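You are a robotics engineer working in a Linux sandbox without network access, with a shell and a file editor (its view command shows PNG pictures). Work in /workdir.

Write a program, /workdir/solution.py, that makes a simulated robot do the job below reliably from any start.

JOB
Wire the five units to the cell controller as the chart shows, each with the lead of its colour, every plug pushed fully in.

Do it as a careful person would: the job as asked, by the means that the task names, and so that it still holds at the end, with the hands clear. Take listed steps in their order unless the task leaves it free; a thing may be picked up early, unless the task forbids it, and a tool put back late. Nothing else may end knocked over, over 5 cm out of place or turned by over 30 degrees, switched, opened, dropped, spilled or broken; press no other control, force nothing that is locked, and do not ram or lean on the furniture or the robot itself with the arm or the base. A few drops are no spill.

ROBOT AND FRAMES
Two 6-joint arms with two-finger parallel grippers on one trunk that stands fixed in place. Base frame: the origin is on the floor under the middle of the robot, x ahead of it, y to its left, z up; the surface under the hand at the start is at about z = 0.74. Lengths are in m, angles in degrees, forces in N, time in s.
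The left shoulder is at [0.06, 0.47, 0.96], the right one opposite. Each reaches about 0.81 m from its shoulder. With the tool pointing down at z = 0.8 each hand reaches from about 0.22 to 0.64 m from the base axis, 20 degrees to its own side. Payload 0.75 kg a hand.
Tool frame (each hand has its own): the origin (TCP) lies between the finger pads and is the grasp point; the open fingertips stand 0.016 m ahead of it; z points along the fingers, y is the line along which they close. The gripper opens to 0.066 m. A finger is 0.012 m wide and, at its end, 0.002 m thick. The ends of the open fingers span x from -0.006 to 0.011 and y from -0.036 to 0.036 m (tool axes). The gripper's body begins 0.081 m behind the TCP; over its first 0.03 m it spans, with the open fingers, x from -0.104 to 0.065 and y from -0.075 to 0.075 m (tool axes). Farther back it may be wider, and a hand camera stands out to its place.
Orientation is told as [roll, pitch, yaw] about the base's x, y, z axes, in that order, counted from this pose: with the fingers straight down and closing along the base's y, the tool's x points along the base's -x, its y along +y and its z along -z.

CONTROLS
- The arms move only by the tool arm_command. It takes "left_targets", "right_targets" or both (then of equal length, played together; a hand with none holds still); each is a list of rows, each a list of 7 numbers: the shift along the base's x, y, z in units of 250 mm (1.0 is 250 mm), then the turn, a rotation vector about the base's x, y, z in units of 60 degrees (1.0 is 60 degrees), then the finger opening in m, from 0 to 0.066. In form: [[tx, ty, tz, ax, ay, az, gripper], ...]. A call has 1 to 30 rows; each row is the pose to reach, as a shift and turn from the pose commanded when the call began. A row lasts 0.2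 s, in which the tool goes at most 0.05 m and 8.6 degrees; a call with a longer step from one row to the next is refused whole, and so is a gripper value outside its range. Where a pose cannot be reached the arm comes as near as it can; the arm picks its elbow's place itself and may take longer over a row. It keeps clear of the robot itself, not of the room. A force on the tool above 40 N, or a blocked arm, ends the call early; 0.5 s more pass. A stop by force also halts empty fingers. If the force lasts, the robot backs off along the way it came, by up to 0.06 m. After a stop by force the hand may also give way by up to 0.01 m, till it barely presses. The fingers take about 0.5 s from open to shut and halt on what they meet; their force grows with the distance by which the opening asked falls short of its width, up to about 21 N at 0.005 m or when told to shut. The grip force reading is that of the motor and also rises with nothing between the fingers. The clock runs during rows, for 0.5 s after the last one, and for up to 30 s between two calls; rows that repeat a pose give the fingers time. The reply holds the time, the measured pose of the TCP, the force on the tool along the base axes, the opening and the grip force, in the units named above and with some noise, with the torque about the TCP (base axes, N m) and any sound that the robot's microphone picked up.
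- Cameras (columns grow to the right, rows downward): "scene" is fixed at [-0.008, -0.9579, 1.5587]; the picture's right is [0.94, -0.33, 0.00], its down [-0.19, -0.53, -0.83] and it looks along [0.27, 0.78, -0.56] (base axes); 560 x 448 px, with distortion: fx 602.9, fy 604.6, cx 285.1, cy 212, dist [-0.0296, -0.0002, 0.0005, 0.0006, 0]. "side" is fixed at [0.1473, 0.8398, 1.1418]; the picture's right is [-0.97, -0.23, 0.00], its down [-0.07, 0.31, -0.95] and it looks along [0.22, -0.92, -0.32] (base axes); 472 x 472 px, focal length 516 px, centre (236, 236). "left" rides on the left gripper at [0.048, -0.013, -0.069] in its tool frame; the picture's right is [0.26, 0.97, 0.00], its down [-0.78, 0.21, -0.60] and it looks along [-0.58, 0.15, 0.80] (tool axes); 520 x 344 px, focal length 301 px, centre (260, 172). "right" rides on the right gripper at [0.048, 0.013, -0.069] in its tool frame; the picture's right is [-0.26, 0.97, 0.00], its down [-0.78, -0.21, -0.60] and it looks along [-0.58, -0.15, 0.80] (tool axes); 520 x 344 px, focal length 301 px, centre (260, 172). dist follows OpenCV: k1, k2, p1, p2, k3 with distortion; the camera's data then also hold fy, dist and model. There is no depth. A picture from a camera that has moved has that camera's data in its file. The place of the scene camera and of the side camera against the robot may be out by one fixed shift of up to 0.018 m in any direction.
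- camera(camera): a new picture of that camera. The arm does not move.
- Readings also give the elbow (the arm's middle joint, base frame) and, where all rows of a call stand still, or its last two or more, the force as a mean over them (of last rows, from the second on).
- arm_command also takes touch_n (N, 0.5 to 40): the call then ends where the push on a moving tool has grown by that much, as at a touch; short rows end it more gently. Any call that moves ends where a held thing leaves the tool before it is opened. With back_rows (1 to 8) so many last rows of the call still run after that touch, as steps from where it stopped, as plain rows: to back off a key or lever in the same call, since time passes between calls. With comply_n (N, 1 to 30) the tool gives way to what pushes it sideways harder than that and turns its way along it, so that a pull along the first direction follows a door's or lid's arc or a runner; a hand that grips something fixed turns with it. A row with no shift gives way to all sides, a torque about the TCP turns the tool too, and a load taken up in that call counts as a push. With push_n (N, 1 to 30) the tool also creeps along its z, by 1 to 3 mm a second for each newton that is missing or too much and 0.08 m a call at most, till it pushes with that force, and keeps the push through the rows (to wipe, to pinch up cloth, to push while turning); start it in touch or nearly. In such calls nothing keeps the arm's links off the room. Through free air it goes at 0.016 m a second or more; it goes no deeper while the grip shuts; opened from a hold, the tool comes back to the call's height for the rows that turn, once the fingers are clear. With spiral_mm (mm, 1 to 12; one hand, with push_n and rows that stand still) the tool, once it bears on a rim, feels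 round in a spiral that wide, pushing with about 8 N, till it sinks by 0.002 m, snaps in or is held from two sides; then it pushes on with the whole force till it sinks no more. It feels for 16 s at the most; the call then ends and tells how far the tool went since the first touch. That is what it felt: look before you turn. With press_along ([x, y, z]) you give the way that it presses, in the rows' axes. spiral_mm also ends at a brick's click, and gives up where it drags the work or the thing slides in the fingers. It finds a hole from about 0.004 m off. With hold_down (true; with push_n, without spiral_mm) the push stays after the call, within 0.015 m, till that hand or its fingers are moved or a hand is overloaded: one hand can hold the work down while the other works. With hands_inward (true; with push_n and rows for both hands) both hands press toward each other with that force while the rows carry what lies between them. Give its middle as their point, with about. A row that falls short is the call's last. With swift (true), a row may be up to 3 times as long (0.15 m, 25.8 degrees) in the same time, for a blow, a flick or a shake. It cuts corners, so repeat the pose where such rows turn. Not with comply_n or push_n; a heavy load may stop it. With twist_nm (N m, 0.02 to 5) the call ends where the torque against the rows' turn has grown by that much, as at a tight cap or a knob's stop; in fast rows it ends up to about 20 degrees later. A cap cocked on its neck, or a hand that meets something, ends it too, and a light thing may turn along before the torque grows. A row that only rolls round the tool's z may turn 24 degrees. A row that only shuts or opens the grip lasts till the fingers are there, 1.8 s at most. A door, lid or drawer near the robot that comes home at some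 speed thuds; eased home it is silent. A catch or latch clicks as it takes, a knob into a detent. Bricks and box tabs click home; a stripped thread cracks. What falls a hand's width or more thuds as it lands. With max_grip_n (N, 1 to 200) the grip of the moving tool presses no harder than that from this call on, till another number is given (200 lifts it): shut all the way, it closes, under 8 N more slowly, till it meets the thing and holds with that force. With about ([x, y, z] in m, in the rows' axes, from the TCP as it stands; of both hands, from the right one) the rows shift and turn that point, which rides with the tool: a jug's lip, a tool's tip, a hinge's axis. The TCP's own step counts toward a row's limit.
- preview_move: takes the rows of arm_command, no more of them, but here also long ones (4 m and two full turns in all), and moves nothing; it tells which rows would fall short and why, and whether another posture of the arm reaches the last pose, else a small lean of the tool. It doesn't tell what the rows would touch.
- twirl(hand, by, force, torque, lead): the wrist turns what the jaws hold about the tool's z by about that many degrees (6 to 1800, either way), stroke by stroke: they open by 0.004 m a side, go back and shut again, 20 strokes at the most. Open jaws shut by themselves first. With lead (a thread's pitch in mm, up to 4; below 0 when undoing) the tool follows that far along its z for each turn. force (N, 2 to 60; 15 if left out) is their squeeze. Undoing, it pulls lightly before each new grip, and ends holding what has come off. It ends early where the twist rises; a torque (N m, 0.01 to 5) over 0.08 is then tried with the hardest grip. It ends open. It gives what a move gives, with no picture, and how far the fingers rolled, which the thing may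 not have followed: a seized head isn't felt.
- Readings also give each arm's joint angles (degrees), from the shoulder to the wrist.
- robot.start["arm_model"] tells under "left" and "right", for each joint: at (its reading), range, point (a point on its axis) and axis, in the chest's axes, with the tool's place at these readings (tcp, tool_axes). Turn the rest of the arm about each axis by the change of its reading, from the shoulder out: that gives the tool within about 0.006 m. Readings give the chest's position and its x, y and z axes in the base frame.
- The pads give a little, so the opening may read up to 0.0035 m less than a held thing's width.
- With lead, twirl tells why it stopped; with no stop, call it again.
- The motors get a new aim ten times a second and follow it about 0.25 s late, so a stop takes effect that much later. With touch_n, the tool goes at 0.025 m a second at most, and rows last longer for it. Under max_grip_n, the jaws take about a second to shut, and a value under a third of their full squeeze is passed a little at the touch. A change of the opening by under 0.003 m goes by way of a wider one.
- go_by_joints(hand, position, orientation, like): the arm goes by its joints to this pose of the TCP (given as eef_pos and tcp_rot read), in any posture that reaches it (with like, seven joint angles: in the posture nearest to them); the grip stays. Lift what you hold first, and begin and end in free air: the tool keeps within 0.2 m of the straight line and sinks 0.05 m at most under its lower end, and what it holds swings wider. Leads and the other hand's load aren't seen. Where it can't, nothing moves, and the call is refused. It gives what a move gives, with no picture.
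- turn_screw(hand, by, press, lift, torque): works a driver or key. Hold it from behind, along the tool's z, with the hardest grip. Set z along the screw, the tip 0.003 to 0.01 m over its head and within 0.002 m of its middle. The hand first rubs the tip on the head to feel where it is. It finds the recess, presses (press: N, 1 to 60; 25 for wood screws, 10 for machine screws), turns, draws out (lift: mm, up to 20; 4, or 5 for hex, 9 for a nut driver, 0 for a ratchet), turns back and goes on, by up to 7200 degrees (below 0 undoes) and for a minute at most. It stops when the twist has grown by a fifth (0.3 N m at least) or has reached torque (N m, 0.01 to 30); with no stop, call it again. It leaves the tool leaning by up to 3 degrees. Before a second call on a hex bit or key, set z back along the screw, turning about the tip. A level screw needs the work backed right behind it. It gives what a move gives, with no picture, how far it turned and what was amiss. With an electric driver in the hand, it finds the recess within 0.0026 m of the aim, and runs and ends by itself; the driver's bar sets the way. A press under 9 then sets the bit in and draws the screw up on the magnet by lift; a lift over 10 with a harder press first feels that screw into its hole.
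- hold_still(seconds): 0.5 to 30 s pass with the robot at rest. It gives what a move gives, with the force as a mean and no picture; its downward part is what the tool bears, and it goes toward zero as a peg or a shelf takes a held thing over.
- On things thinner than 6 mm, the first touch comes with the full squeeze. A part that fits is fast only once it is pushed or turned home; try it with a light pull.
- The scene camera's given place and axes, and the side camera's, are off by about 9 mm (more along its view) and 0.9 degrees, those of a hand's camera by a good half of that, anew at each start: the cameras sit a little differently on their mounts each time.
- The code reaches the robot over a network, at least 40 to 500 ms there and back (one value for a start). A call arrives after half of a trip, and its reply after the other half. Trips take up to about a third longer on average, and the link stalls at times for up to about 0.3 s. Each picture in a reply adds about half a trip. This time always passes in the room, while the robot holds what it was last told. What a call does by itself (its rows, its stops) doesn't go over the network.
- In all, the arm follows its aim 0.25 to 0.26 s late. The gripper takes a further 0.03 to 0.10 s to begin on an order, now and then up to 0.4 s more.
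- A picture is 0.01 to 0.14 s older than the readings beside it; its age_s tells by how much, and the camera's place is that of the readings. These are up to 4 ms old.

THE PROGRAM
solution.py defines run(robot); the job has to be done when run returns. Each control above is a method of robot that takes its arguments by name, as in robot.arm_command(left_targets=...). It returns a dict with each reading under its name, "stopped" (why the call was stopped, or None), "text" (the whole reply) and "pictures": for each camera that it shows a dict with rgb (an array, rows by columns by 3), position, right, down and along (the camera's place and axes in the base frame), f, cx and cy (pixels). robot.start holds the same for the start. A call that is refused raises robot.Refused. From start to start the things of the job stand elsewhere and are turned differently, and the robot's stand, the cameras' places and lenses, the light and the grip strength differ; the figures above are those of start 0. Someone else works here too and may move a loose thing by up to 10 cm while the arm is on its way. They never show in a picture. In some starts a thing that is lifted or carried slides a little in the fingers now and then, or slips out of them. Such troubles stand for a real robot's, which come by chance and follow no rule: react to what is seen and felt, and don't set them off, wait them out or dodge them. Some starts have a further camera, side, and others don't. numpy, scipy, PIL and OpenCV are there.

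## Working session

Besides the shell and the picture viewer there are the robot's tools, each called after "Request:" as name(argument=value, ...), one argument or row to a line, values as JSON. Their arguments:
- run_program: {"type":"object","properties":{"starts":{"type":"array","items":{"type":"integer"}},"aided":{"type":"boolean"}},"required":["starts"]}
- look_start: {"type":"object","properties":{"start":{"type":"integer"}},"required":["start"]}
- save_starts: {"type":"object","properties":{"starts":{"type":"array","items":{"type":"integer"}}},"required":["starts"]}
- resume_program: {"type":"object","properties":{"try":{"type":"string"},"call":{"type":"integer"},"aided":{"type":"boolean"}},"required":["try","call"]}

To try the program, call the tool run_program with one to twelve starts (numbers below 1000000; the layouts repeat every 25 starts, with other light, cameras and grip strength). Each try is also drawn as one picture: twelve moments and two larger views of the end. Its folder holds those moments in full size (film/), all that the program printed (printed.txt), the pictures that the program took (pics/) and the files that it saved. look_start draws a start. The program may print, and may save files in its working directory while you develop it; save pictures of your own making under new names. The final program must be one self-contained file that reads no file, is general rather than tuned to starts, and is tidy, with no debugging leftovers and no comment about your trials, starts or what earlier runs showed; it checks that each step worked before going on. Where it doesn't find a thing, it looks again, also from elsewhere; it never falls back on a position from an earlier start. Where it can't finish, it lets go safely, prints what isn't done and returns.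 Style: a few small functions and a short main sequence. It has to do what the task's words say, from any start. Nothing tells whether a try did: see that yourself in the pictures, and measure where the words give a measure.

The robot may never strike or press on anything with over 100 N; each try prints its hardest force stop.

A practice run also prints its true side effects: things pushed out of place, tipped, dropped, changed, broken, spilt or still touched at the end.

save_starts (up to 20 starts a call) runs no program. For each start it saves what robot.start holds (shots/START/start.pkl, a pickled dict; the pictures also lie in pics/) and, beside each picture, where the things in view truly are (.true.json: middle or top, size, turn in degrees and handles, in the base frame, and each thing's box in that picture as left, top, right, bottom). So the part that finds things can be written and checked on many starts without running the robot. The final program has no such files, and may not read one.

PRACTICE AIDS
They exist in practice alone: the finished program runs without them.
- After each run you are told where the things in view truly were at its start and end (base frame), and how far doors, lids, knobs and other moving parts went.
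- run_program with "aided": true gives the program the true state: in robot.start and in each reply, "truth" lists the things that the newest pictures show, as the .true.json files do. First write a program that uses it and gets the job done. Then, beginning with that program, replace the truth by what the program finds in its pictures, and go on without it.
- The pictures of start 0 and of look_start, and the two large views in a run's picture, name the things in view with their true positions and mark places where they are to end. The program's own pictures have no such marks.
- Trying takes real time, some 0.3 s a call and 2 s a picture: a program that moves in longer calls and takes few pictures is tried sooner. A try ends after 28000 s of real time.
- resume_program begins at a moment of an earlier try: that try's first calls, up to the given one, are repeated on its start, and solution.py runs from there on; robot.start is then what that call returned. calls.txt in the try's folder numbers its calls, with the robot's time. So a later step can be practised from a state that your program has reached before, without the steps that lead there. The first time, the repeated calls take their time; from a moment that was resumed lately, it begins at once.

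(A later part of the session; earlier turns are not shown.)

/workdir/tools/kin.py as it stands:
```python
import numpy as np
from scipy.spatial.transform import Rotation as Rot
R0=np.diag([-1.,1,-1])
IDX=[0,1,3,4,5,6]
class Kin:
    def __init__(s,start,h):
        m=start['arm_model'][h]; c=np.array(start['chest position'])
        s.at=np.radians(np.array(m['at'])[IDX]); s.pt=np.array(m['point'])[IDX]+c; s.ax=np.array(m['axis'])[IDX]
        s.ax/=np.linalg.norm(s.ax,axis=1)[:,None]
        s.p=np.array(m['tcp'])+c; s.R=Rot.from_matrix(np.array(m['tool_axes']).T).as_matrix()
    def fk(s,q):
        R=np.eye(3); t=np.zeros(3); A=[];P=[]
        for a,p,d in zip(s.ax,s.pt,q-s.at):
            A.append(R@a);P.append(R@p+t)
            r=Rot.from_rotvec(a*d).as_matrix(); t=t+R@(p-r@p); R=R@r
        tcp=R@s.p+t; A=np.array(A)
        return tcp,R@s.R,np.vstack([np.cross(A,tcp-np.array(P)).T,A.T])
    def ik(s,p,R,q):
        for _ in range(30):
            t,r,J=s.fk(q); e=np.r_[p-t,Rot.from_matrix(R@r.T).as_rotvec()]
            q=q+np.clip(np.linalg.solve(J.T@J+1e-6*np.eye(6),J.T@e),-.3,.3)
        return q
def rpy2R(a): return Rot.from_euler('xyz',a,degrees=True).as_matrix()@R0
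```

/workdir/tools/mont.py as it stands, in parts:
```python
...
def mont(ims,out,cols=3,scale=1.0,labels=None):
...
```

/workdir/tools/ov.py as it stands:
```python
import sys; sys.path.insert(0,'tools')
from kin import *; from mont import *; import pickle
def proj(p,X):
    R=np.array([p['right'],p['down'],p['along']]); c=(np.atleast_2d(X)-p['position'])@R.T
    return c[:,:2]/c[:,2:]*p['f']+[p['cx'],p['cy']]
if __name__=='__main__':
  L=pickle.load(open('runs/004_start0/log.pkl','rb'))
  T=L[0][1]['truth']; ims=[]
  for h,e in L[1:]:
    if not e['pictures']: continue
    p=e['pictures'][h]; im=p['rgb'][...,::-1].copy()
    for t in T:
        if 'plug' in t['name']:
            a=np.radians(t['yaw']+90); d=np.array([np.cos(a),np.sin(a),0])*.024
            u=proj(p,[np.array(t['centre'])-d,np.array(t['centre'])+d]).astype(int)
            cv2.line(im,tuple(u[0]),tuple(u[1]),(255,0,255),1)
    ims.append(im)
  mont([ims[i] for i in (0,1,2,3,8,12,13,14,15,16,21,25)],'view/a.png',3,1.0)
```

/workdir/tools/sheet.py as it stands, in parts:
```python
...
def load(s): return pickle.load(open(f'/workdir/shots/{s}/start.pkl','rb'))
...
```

View /workdir/view/a.png

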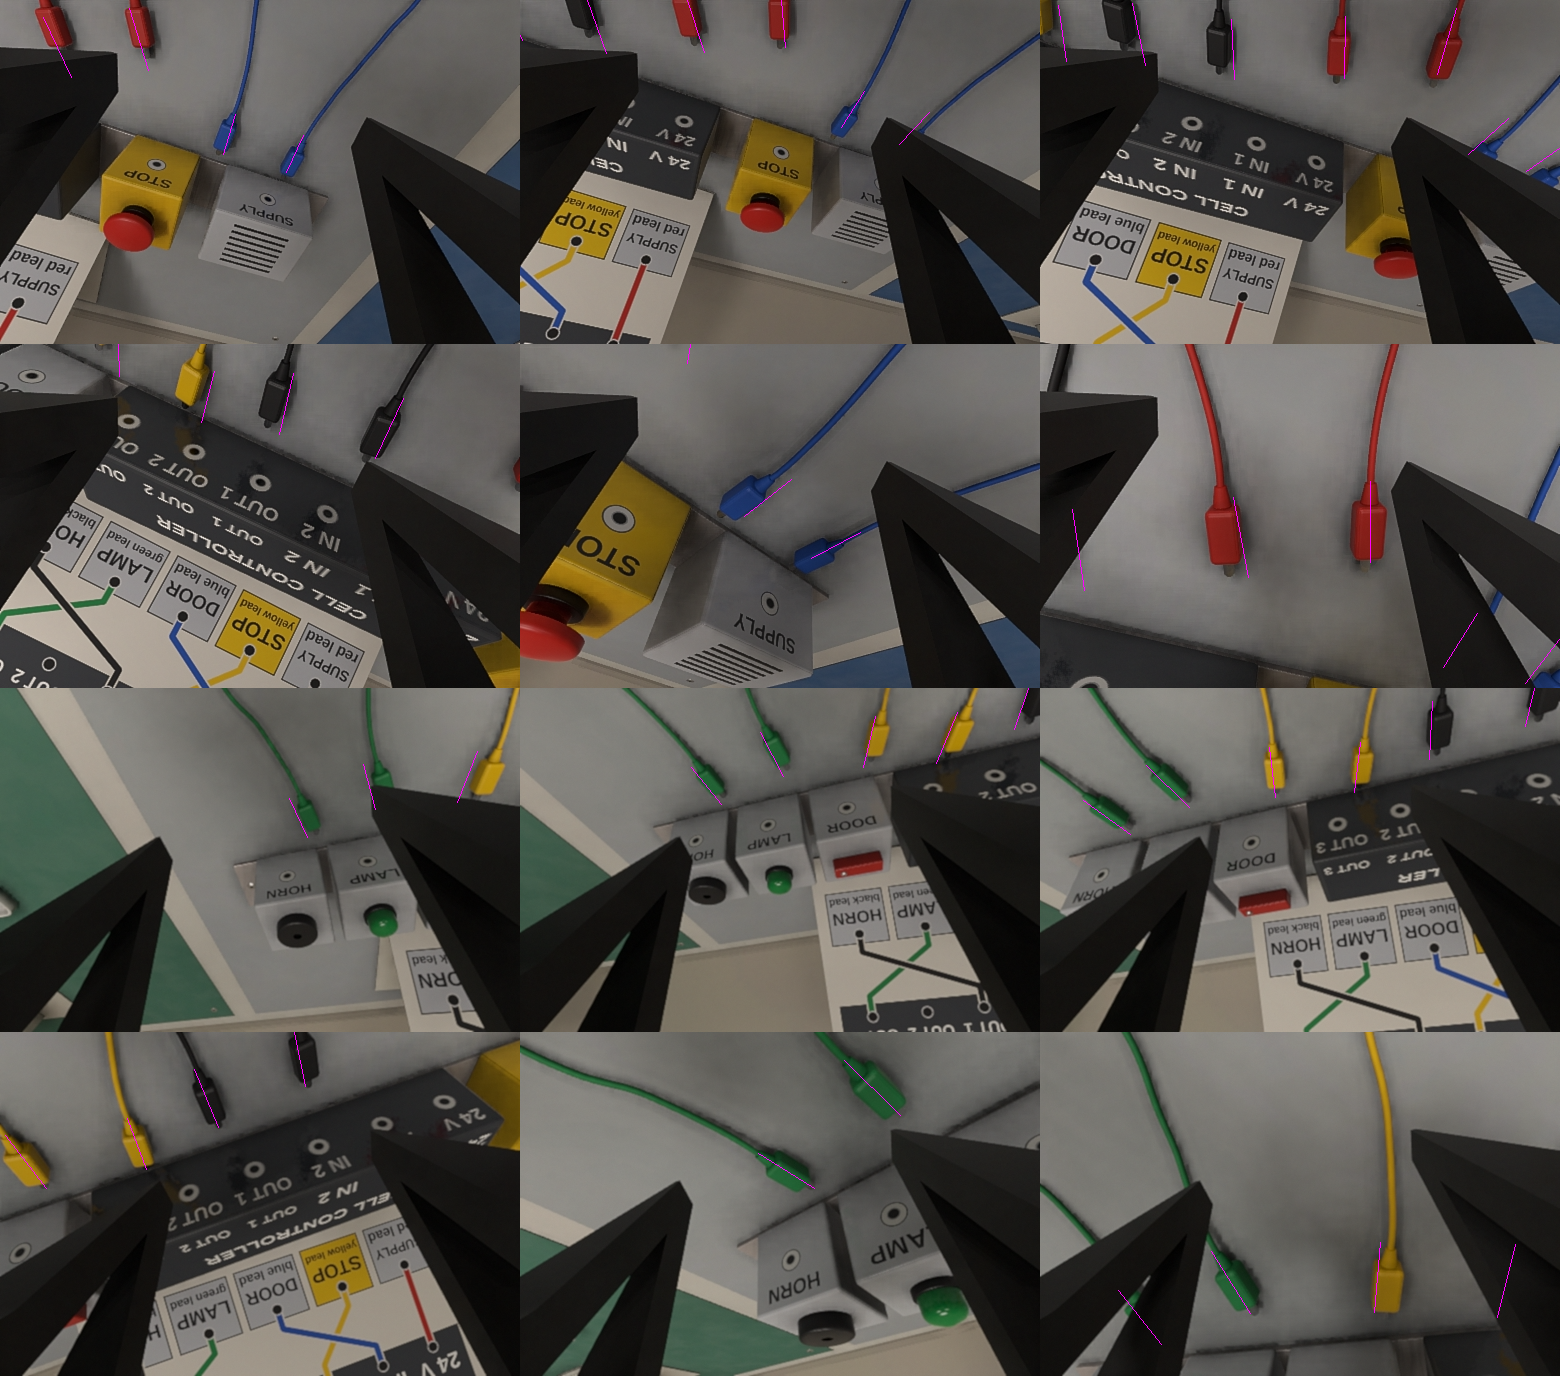

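```bash
cd /workdir; cat > tools/pics.py <<'E'
import glob,json,cv2,numpy as np,os
def loadpic(f):
    p=json.load(open(f[:-4]+'.json')); p={k:(np.array(v) if isinstance(v,list) else v) for k,v in p.items()}
    p['rgb']=cv2.imread(f)[...,::-1].copy(); p['file']=f; return p
def handpics(run):
    return [loadpic(f) for f in sorted(glob.glob(run+'/pics/*.png')) if 'left' in f or 'right' in f]
E
cat > tools/rect.py <<'E'
import sys; sys.path.insert(0,'tools')
from ov import *; from pics import *
def rect(p,x=0.505,res=0.0005):
    ys=np.arange(0.42,-0.42,-res); zs=np.arange(0.84,0.72,-res)
    Y,Z=np.meshgrid(ys,zs); u=proj(p,np.c_[np.full(Y.size,x),Y.ravel(),Z.ravel()]).reshape(*Y.shape,2).astype('f4')
    im=cv2.remap(p['rgb'],u,None,cv2.INTER_LINEAR)[...,::-1].copy()
    for y in np.arange(-0.4,0.41,0.05): cv2.putText(im,'|%.2f'%y,(int((0.42-y)/res)-2,235),0,0.4,(0,255,255))
    for z in np.arange(0.74,0.83,0.02): cv2.line(im,(0,int((0.84-z)/res)),(1680,int((0.84-z)/res)),(255,0,255),1)
    return im
P=handpics('runs/004_start0')
mont([rect(P[i]) for i in (3,5,6,16,17,18)],'view/a.png',1)
E
python3 tools/rect.py
```

```text
(no output)
```

View /workdir/view/a.png

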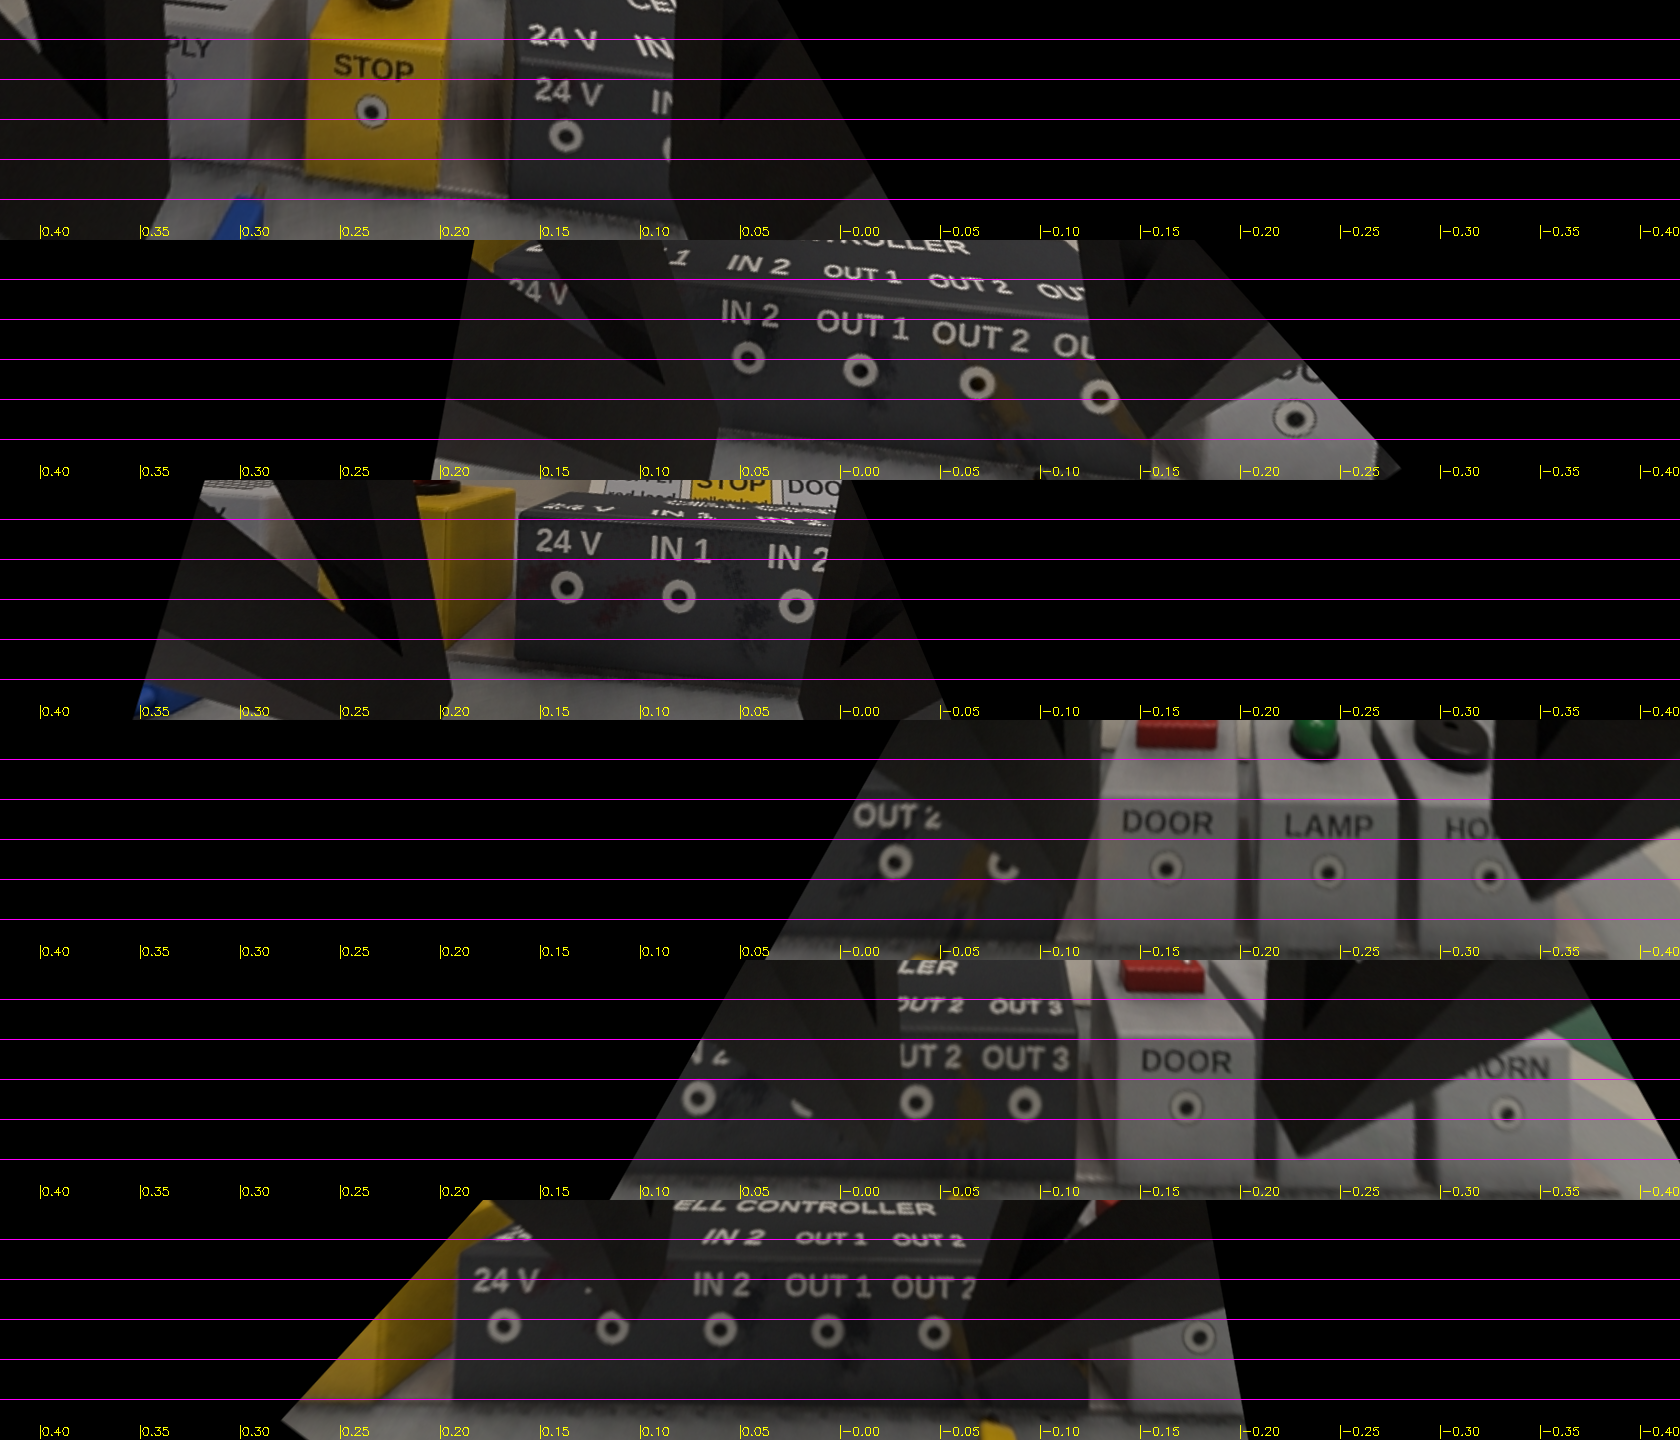

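```bash
cd /workdir; cat > tools/ba0.py <<'E'
import sys; sys.path.insert(0,'tools')
from ov import *; from pics import *
from scipy.optimize import least_squares
np.set_printoptions(precision=4,suppress=True,linewidth=200)
def camT(p):
    T=np.eye(4); T[:3,:3]=Rot.from_matrix(np.array([p['right'],p['down'],p['along']]).T).as_matrix(); T[:3,3]=p['position']; return T
def pj(T,X,p):
    c=(np.atleast_2d(X)-T[:3,3])@T[:3,:3]; return c[:,:2]/c[:,2:]*p['f']+[p['cx']-.5,p['cy']-.5]
def upd(T,d):
    U=T.copy(); U[:3,:3]=Rot.from_rotvec(d[3:]).as_matrix()@T[:3,:3]; U[:3,3]+=d[:3]; return U
def sockets(p,x=0.505,res=0.0005):
    T=camT(p); ys=np.arange(0.45,-0.45,-res); zs=np.arange(0.83,0.73,-res)
    Y,Z=np.meshgrid(ys,zs); X=np.c_[np.full(Y.size,x),Y.ravel(),Z.ravel()]; u=pj(T,X,p).reshape(*Y.shape,2).astype('f4')
    g=cv2.remap(p['rgb'][...,2].astype('f4'),u,None,cv2.INTER_LINEAR)
    r=np.hypot(*np.mgrid[-14:15,-14:15])*res; t=np.clip((r-0.0034)/0.001+.5,0,1).astype('f4'); m=(r<0.007).astype('f4')
    s=np.nan_to_num(cv2.matchTemplate(g,t,cv2.TM_CCOEFF_NORMED,mask=m),posinf=0,neginf=0)
    s[cv2.matchTemplate(g,(t-(t*m).sum()/m.sum())*m,cv2.TM_CCORR)<1500]=0
    pk=(s==cv2.dilate(s,np.ones((21,21))))&(s>0.85)
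    return [(u[i+14,j+14],ys[j+14],zs[i+14],s[i,j]) for i,j in zip(*np.nonzero(pk))]
def plugblobs(p,name):
    f=p['rgb'].astype('f4'); r,g,b=f[...,0],f[...,1],f[...,2]
    m={'red':(r>2*g)&(r>60),'blue':(b>1.8*r)&(b>60),'green':(g>1.6*r)&(g>50),'yellow':(r>2*b)&(g>.6*r)&(r>80),'black':(f.max(2)<62)&(f.max(2)>28)}[name]
    m=cv2.morphologyEx(m.astype('u1'),cv2.MORPH_OPEN,cv2.getStructuringElement(2,(11,11)))
    n,l,st,c=cv2.connectedComponentsWithStats(m); return [(c[i],st[i,4],st[i]) for i in range(1,n)]
if __name__=='__main__':
    P=handpics('runs/003_start0')+handpics('runs/004_start0')[2:]
    tr=[t for t in json.load(open('shots/0/pics/000_scene.true.json'))['things'] if 'plug' in t['name']]
    SY=np.array([.32,.232,.135,.081,.027,-.027,-.081,-.135,-.216,-.297,-.378])
    out=[];ims=[]
    for p in P:
        T=camT(p); X=[];U=[]
        for t in tr:
            a=np.radians(t['yaw']+90); c=np.array(t['centre'])+[0,0,.0005]+0.002*np.array([np.cos(a),np.sin(a),0]); u=pj(T,c,p)[0]; d=np.linalg.norm(c-T[:3,3])
            for b,ar,st in plugblobs(p,t['name'].split()[0]):
                if np.linalg.norm(b-u)<30 and .8<ar/(301/d)**2/(.015*.028)<2 and st[1]>2 and st[0]>2 and st[0]+st[2]<518: X.append(c);U.append(b)
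        d=np.zeros(6)
        if X: d=least_squares(lambda d:np.r_[(pj(upd(T,d),X,p)-U).ravel()/2,d[:3]/.005,d[3:]/.05],d,loss='soft_l1').x
        T2=upd(T,d); q=dict(p); q['position']=T2[:3,3]; q['right'],q['down'],q['along']=T2[:3,:3].T
        S=sockets(q)
        print(p['file'][5:],len(X),np.round(d[:3]*1000),np.round(np.degrees(d[3:]),1),[(round(s[1]*1000),round(s[2]*1000)) for s in S])
        out.append((p,T2,X,U,S))
    pickle.dump(out,open('view/ba0.pkl','wb'))
E
python3 tools/ba0.py
```

```text
003_start0/pics/000_left.png 2 [ 1.  1. -4.] [-2.1  1.1  2.7] [(358, 773), (152, 772), (100, 772), (48, 772)]
003_start0/pics/000_right.png 3 [ 2.  0. -3.] [-2.1 -1.4 -0.9] [(-253, 771), (-175, 771), (-97, 770), (-44, 770), (113, 769)]
003_start0/pics/002_right.png 2 [ 0. -1. -1.] [-2.2 -0.3 -1.3] [(-321, 770)]
003_start0/pics/005_left.png 2 [  4.   1. -12.] [-1.  -0.2  3.4] [(109, 779), (56, 778), (4, 777), (-49, 776)]
003_start0/pics/007_left.png 1 [-0.  1. -0.] [1.3 0.2 0.6] [(160, 797), (109, 792), (57, 787), (5, 782), (-49, 777), (-103, 771)]
003_start0/pics/010_left.png 2 [ 4.  3. -4.] [-2.  -0.6  4.1] [(353, 778), (237, 775)]
003_start0/pics/012_left.png 2 [ 4.  2. -9.] [-0.3 -2.5  4.3] [(250, 788), (154, 783), (101, 781)]
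003_start0/pics/014_left.png 2 [  8.   3. -15.] [ 0.3 -2.   1.6] [(103, 788), (52, 785), (1, 781), (-51, 777)]
003_start0/pics/017_left.png 2 [  9.   2. -14.] [ 0.9 -1.8 -0.3] [(51, 789), (1, 783), (-51, 778), (-104, 772)]
003_start0/pics/019_left.png 0 [0. 0. 0.] [0. 0. 0.] [(96, 782)]
003_start0/pics/021_left.png 0 [0. 0. 0.] [0. 0. 0.] [(96, 782)]
003_start0/pics/024_left.png 0 [0. 0. 0.] [0. 0. 0.] []
003_start0/pics/026_left.png 0 [0. 0. 0.] [0. 0. 0.] []
003_start0/pics/029_left.png 2 [ 1. -0. -1.] [-1.4 -0.5  2.1] [(348, 774), (234, 766)]
003_start0/pics/031_right.png 1 [ 0. -1.  0.] [-0.8 -0.1 -0.4] [(-243, 777), (-323, 774)]
003_start0/pics/033_right.png 2 [ 3. -2. -6.] [-0.4 -0.7 -0.9] [(-95, 777), (-173, 773), (-252, 770)]
003_start0/pics/036_right.png 1 [ 0. -0.  0.] [-0.7 -0.4 -0.3] [(60, 776), (7, 776), (-47, 775), (-99, 775)]
003_start0/pics/038_right.png 2 [ 0. -3. -1.] [-1.   0.3  0.4] [(-47, 773), (6, 772), (59, 771)]
003_start0/pics/041_right.png 1 [0. 0. 0.] [ 0.2 -0.3  0.2] [(-242, 782), (-323, 779)]
003_start0/pics/043_right.png 0 [0. 0. 0.] [0. 0. 0.] []
003_start0/pics/045_right.png 0 [0. 0. 0.] [0. 0. 0.] []
003_start0/pics/048_right.png 1 [ 0. -1. -0.] [-2.4 -0.2 -1.1] [(-320, 771)]
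004_start0/pics/003_left.png 3 [  5.   0. -13.] [-1.9 -0.9  4.6] [(352, 774), (242, 772)]
004_start0/pics/006_left.png 1 [-1.  0. -0.] [0.2 1.7 0.8] [(240, 771), (140, 759)]
004_start0/pics/008_left.png 2 [ 4. 18. -4.] [-4.3 -0.2  1.7] [(154, 782), (101, 781), (47, 780)]
004_start0/pics/010_left.png 1 [1. 2. 0.] [ 1.8 -2.   2.6] [(60, 793), (5, 787), (-50, 782), (-105, 776), (-190, 767)]
004_start0/pics/013_left.png 0 [0. 0. 0.] [0. 0. 0.] [(137, 787), (81, 782), (22, 777)]
004_start0/pics/015_left.png 1 [-1.  0. -1.] [-0.6  1.3  1.2] [(230, 777)]
004_start0/pics/017_left.png 0 [0. 0. 0.] [0. 0. 0.] [(331, 783)]
004_start0/pics/020_left.png 1 [0. 2. 1.] [ 1.4 -1.4  1.2] [(218, 769)]
004_start0/pics/022_left.png 2 [ 2.  7. -2.] [-2.4 -0.1  5.1] [(357, 780), (240, 779)]
004_start0/pics/024_left.png 0 [0. 0. 0.] [0. 0. 0.] []
004_start0/pics/027_left.png 0 [0. 0. 0.] [0. 0. 0.] []
004_start0/pics/029_left.png 0 [0. 0. 0.] [0. 0. 0.] []
004_start0/pics/031_left.png 2 [  6.   3. -13.] [ 0.  -2.1  5. ] []
004_start0/pics/071_right.png 1 [ 0. -1.  0.] [-1.5 -0.2 -0.8] [(-243, 773), (-323, 771)]
004_start0/pics/074_right.png 3 [ 4. -1. -4.] [-0.9 -1.1 -0.3] [(-39, 776), (-169, 774), (-247, 773), (-325, 772)]
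004_start0/pics/076_right.png 4 [ 4. -2. -6.] [-0.2 -1.3 -0.3] [(59, 778), (-44, 776), (-96, 775), (-174, 773), (-328, 770)]
004_start0/pics/078_right.png 2 [ 1. -1. -1.] [ 0.2 -0.6  0.4] [(167, 780), (113, 780), (60, 779), (7, 778), (-46, 777), (-175, 776)]
004_start0/pics/081_right.png 3 [ 8. -2. -4.] [ 1.1 -0.3  0.9] [(-97, 778), (-173, 775)]
004_start0/pics/083_right.png 3 [11.  4. -6.] [-0.  -0.1 -0.2] [(-246, 775)]
004_start0/pics/085_right.png 1 [0. 1. 1.] [ 0.7 -0.8  0.8] [(-321, 780)]
004_start0/pics/088_right.png 3 [ 2. 12. -5.] [-1.4  0.1 -2.3] [(-172, 781), (-245, 780)]
004_start0/pics/090_right.png 2 [ 3. -1. -2.] [ 0.5 -0.5  0.4] [(-246, 778), (-324, 775)]
004_start0/pics/092_right.png 0 [0. 0. 0.] [0. 0. 0.] [(-250, 779)]
004_start0/pics/095_right.png 0 [0. 0. 0.] [0. 0. 0.] [(8, 786), (-98, 784)]
004_start0/pics/097_right.png 0 [0. 0. 0.] [0. 0. 0.] [(110, 786), (3, 784), (-50, 783)]
004_start0/pics/100_right.png 2 [ 4. -2. -7.] [-0.6 -0.1 -0.3] []
```

```bash
cd /workdir; cat > tools/ba1.py <<'E'
import sys; sys.path.insert(0,'tools')
from ba0 import *
D=pickle.load(open('view/ba0.pkl','rb'))
Y0=np.array([352,238,156,104,54,3,-48,-100,-174,-247,-323])/1000
obs=[]
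for p,T2,X,U,S in D:
    ids=[int(np.argmin(abs(Y0-s[1]))) for s in S]
    if '013_left' in p['file']: ids=[2,3,4]
    if len(X)+len(S)>=3: obs.append((p,camT(p),X,U,ids,[s[0] for s in S]))
n=len(obs)
def res(v):
    So=v[:33].reshape(11,3); r=[]
    for k,(p,T,X,U,ids,us) in enumerate(obs):
        d=v[33+6*k:39+6*k]; T2=upd(T,d)
        if X: r.append((pj(T2,X,p)-U).ravel()/2.5)
        if ids: r.append((pj(T2,So[ids],p)-us).ravel()/.5)
        r+=[d[:3]/.02,d[3:]/.1]
    return np.concatenate(r)
v=np.r_[np.c_[np.full(11,.505),Y0,np.full(11,.776)].ravel(),np.zeros(6*n)]
s=least_squares(res,v,loss='soft_l1',x_scale=.01,max_nfev=60); v=s.x
print(v[:33].reshape(11,3)*1000); print(np.linalg.norm(np.diff(v[:33].reshape(11,3),axis=0),axis=1)*1000)
for k,o in enumerate(obs): d=v[33+6*k:39+6*k]; print(o[0]['file'][5:],len(o[2]),len(o[4]),np.round(d[:3]*1000),np.round(np.degrees(d[3:]),1))
pickle.dump((v[:33].reshape(11,3),[(o[0],upd(o[1],v[33+6*k:39+6*k])) for k,o in enumerate(obs)]),open('view/ba1.pkl','wb'))
E
time python3 tools/ba1.py; cd runs/003_start0/pics; python3 - <<'E'
import cv2,numpy as np
a=cv2.imread('019_left.png')[0:200,110:230]; b=cv2.imread('024_left.png')[0:200,380:500]; c=cv2.imread('019_left.png')[144:344,50:300]
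cv2.imwrite('/workdir/view/a.png',cv2.resize(np.clip(np.hstack([a,b,c])*1.6,0,255).astype('u1'),None,fx=4,fy=4,interpolation=cv2.INTER_CUBIC))
E
```

```text
[[ 497.8731  351.2019  781.0913]
 [ 499.0377  244.724   782.0262]
 [ 498.9963  155.5038  782.5034]
 [ 499.7625  105.4224  781.5253]
 [ 500.4653   54.9036  780.3127]
 [ 499.0799    4.1979  781.1043]
 [ 499.0785  -45.8904  780.5303]
 [ 499.5224  -95.901   779.7269]
 [ 500.27   -170.561   778.1132]
 [ 498.253  -244.4068  779.6361]
 [ 500.4855 -319.7379  776.3423]]
[106.4884  89.2214  50.0969  50.5382  50.7308  50.0916  50.019   74.6812  73.889   75.4361]
003_start0/pics/000_left.png 2 4 [  7.   6. -11.] [-2.6  1.2  2.9]
003_start0/pics/000_right.png 3 5 [ 7. -6. -6.] [-1.  -1.  -0.9]
003_start0/pics/002_right.png 2 1 [ 2. -2. -3.] [-2.2 -0.4 -0.6]
003_start0/pics/005_left.png 2 4 [ 13.   1. -10.] [-1.1  1.5  3.8]
003_start0/pics/007_left.png 1 6 [  8.   4. -13.] [-1.3  0.7  2.7]
003_start0/pics/010_left.png 2 2 [  9.   9. -11.] [-3.5 -0.9  5.3]
003_start0/pics/012_left.png 2 3 [16. 13. -9.] [-3.5  1.4  3.8]
003_start0/pics/014_left.png 2 4 [ 11.   6. -14.] [-1.7 -0.3  3.5]
003_start0/pics/017_left.png 2 4 [ 10.   8. -16.] [-2.4 -1.1  2.1]
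003_start0/pics/029_left.png 2 2 [ 6. -1. -5.] [-3.1  0.2  5.2]
003_start0/pics/031_right.png 1 2 [ 4. -2. -6.] [-1.   0.2  0.7]
003_start0/pics/033_right.png 2 3 [ 3.  2. -9.] [-2.  -1.2 -0.5]
003_start0/pics/036_right.png 1 4 [ 2. -2. -5.] [-0.9 -0.9 -0.6]
003_start0/pics/038_right.png 2 3 [-1. -7. -4.] [-0.1 -1.2 -0.2]
003_start0/pics/041_right.png 1 2 [ 2.  2. -9.] [-1.2 -0.9 -0. ]
004_start0/pics/003_left.png 3 2 [ -0.   9. -16.] [-4.1 -2.2  4.4]
004_start0/pics/006_left.png 1 2 [ 16.  -2. -10.] [-1.8  1.   5.9]
004_start0/pics/008_left.png 2 3 [  7.  15. -16.] [-3.3 -1.2  2.9]
004_start0/pics/010_left.png 1 5 [ 14.   4. -13.] [-1.9  0.   4.5]
004_start0/pics/013_left.png 0 3 [17. 14. -8.] [-2.2  0.5  4.2]
004_start0/pics/022_left.png 2 2 [12. 13. -5.] [-3.4  1.   5.8]
004_start0/pics/071_right.png 1 2 [ 6. -3. -5.] [-1.6  0.   0.3]
004_start0/pics/074_right.png 3 4 [10. -3. -6.] [-0.7 -0.3  0.1]
004_start0/pics/076_right.png 4 5 [ 7. -1. -7.] [-0.7 -0.9 -0.2]
004_start0/pics/078_right.png 2 6 [ 3. -1. -7.] [-0.2 -1.   0.1]
004_start0/pics/081_right.png 3 2 [ 5.  1. -9.] [ 0.1 -2.2  0.5]
004_start0/pics/083_right.png 3 1 [  8.   8. -13.] [-0.9 -2.7 -1.3]
004_start0/pics/088_right.png 3 2 [  7.   9. -10.] [-1.6 -0.4  0.1]
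004_start0/pics/090_right.png 2 2 [ 8.  2. -7.] [-0.9  0.2 -0.1]
004_start0/pics/097_right.png 0 3 [ 3.  4. -5.] [-0.3  0.6  0.3]
real	0m47.711s
user	0m50.990s
sys	0m0.281s
```

View /workdir/view/a.png

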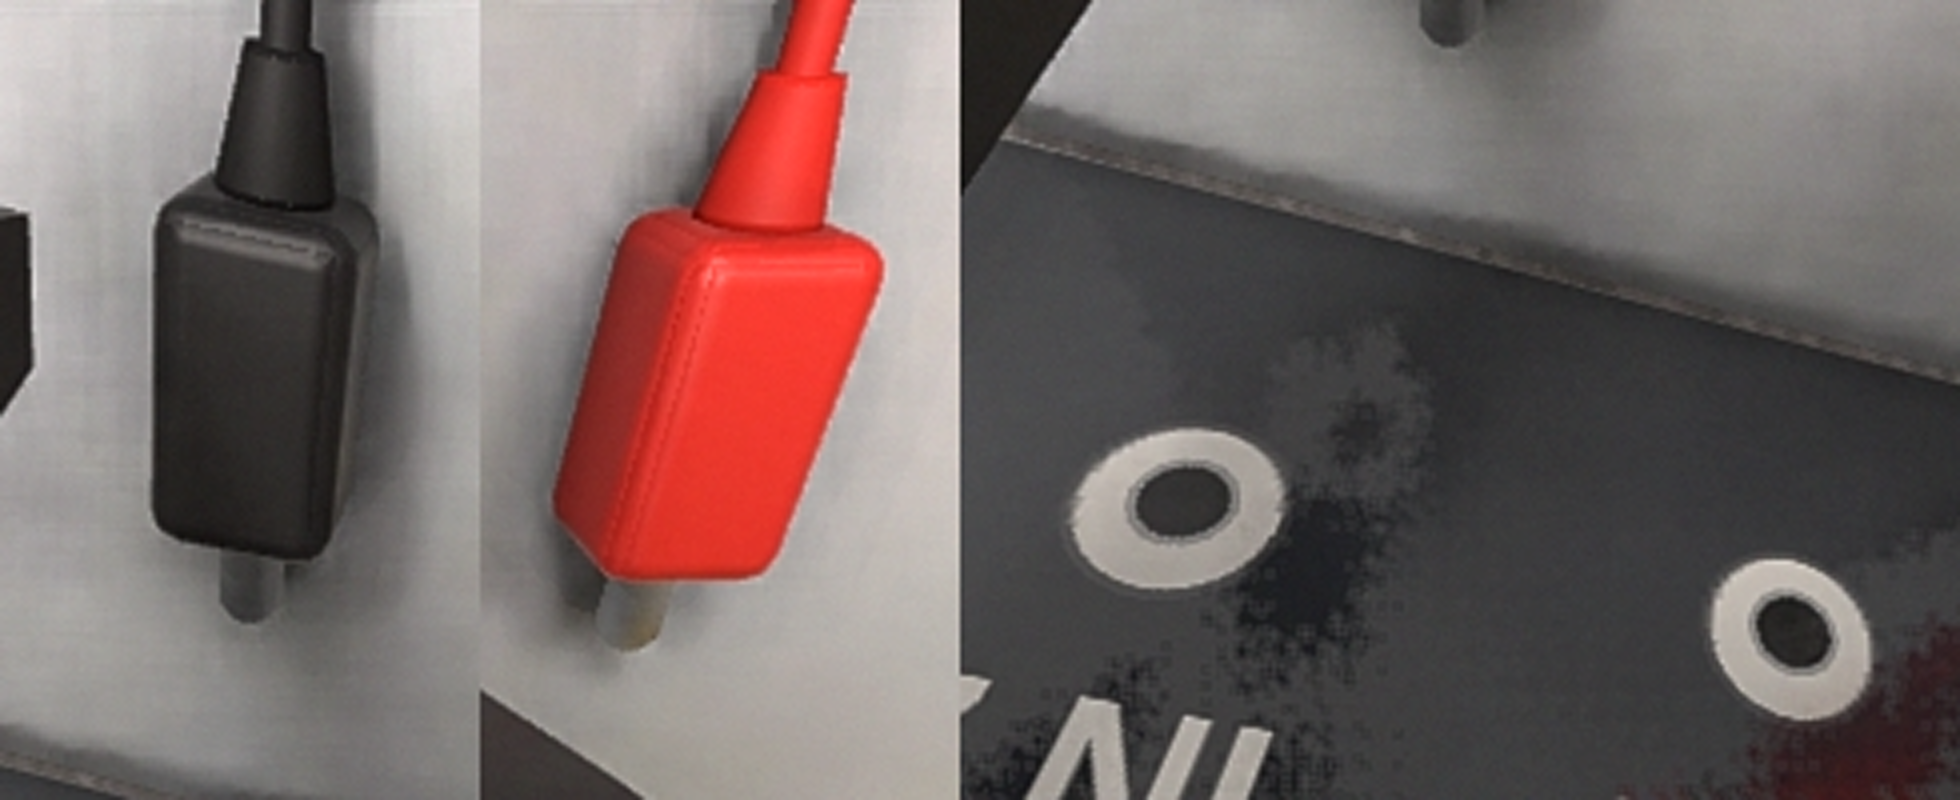

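```bash
cd /workdir; cat > tools/ortho.py <<'E'
import sys; sys.path.insert(0,'tools')
from ba0 import *
So,PT=pickle.load(open('view/ba1.pkl','rb'))
def ortho(fn,us,vs):
    U,V=np.meshgrid(us,vs); X=fn(U.ravel(),V.ravel()); st=[]
    for p,T in PT:
        u=pj(T,X,p).reshape(*U.shape,2).astype('f4'); im=cv2.remap(p['rgb'].astype('f4'),u,None,cv2.INTER_LINEAR,borderValue=(np.nan,)*3)
        im[im.max(2)<36]=np.nan; st.append(im.astype('f2'))
    return np.nan_to_num(np.nanmedian(st,0)).astype('u1')[...,::-1]
ys=np.arange(.42,-.42,-.0005)
a=ortho(lambda y,z:np.c_[np.full(y.size,.4995),y+.03,z+.74],ys,np.arange(.1,-.01,-.0005))
b=ortho(lambda y,x:np.c_[x+.4995,y+.03,np.full(y.size,.813)],ys,np.arange(.1,-.02,-.0005))
o=np.vstack([b,a]).copy()
for y in np.arange(-.4,.41,.02): cv2.putText(o,'|%d'%round(y*100),(int((.42-y)/.0005)-2,455),0,.35,(0,255,255))
for z in np.arange(0,.1,.01): cv2.putText(o,'_%d'%round(z*1000),(0,240+int((.1-z)/.0005)),0,.35,(0,255,255));cv2.putText(o,'_%d'%round(z*1000),(0,int((.1-z)/.0005)),0,.35,(0,255,255))
cv2.imwrite('view/a.png',o)
E
python3 tools/ortho.py 2>/dev/null
```

```text
(no output)
```

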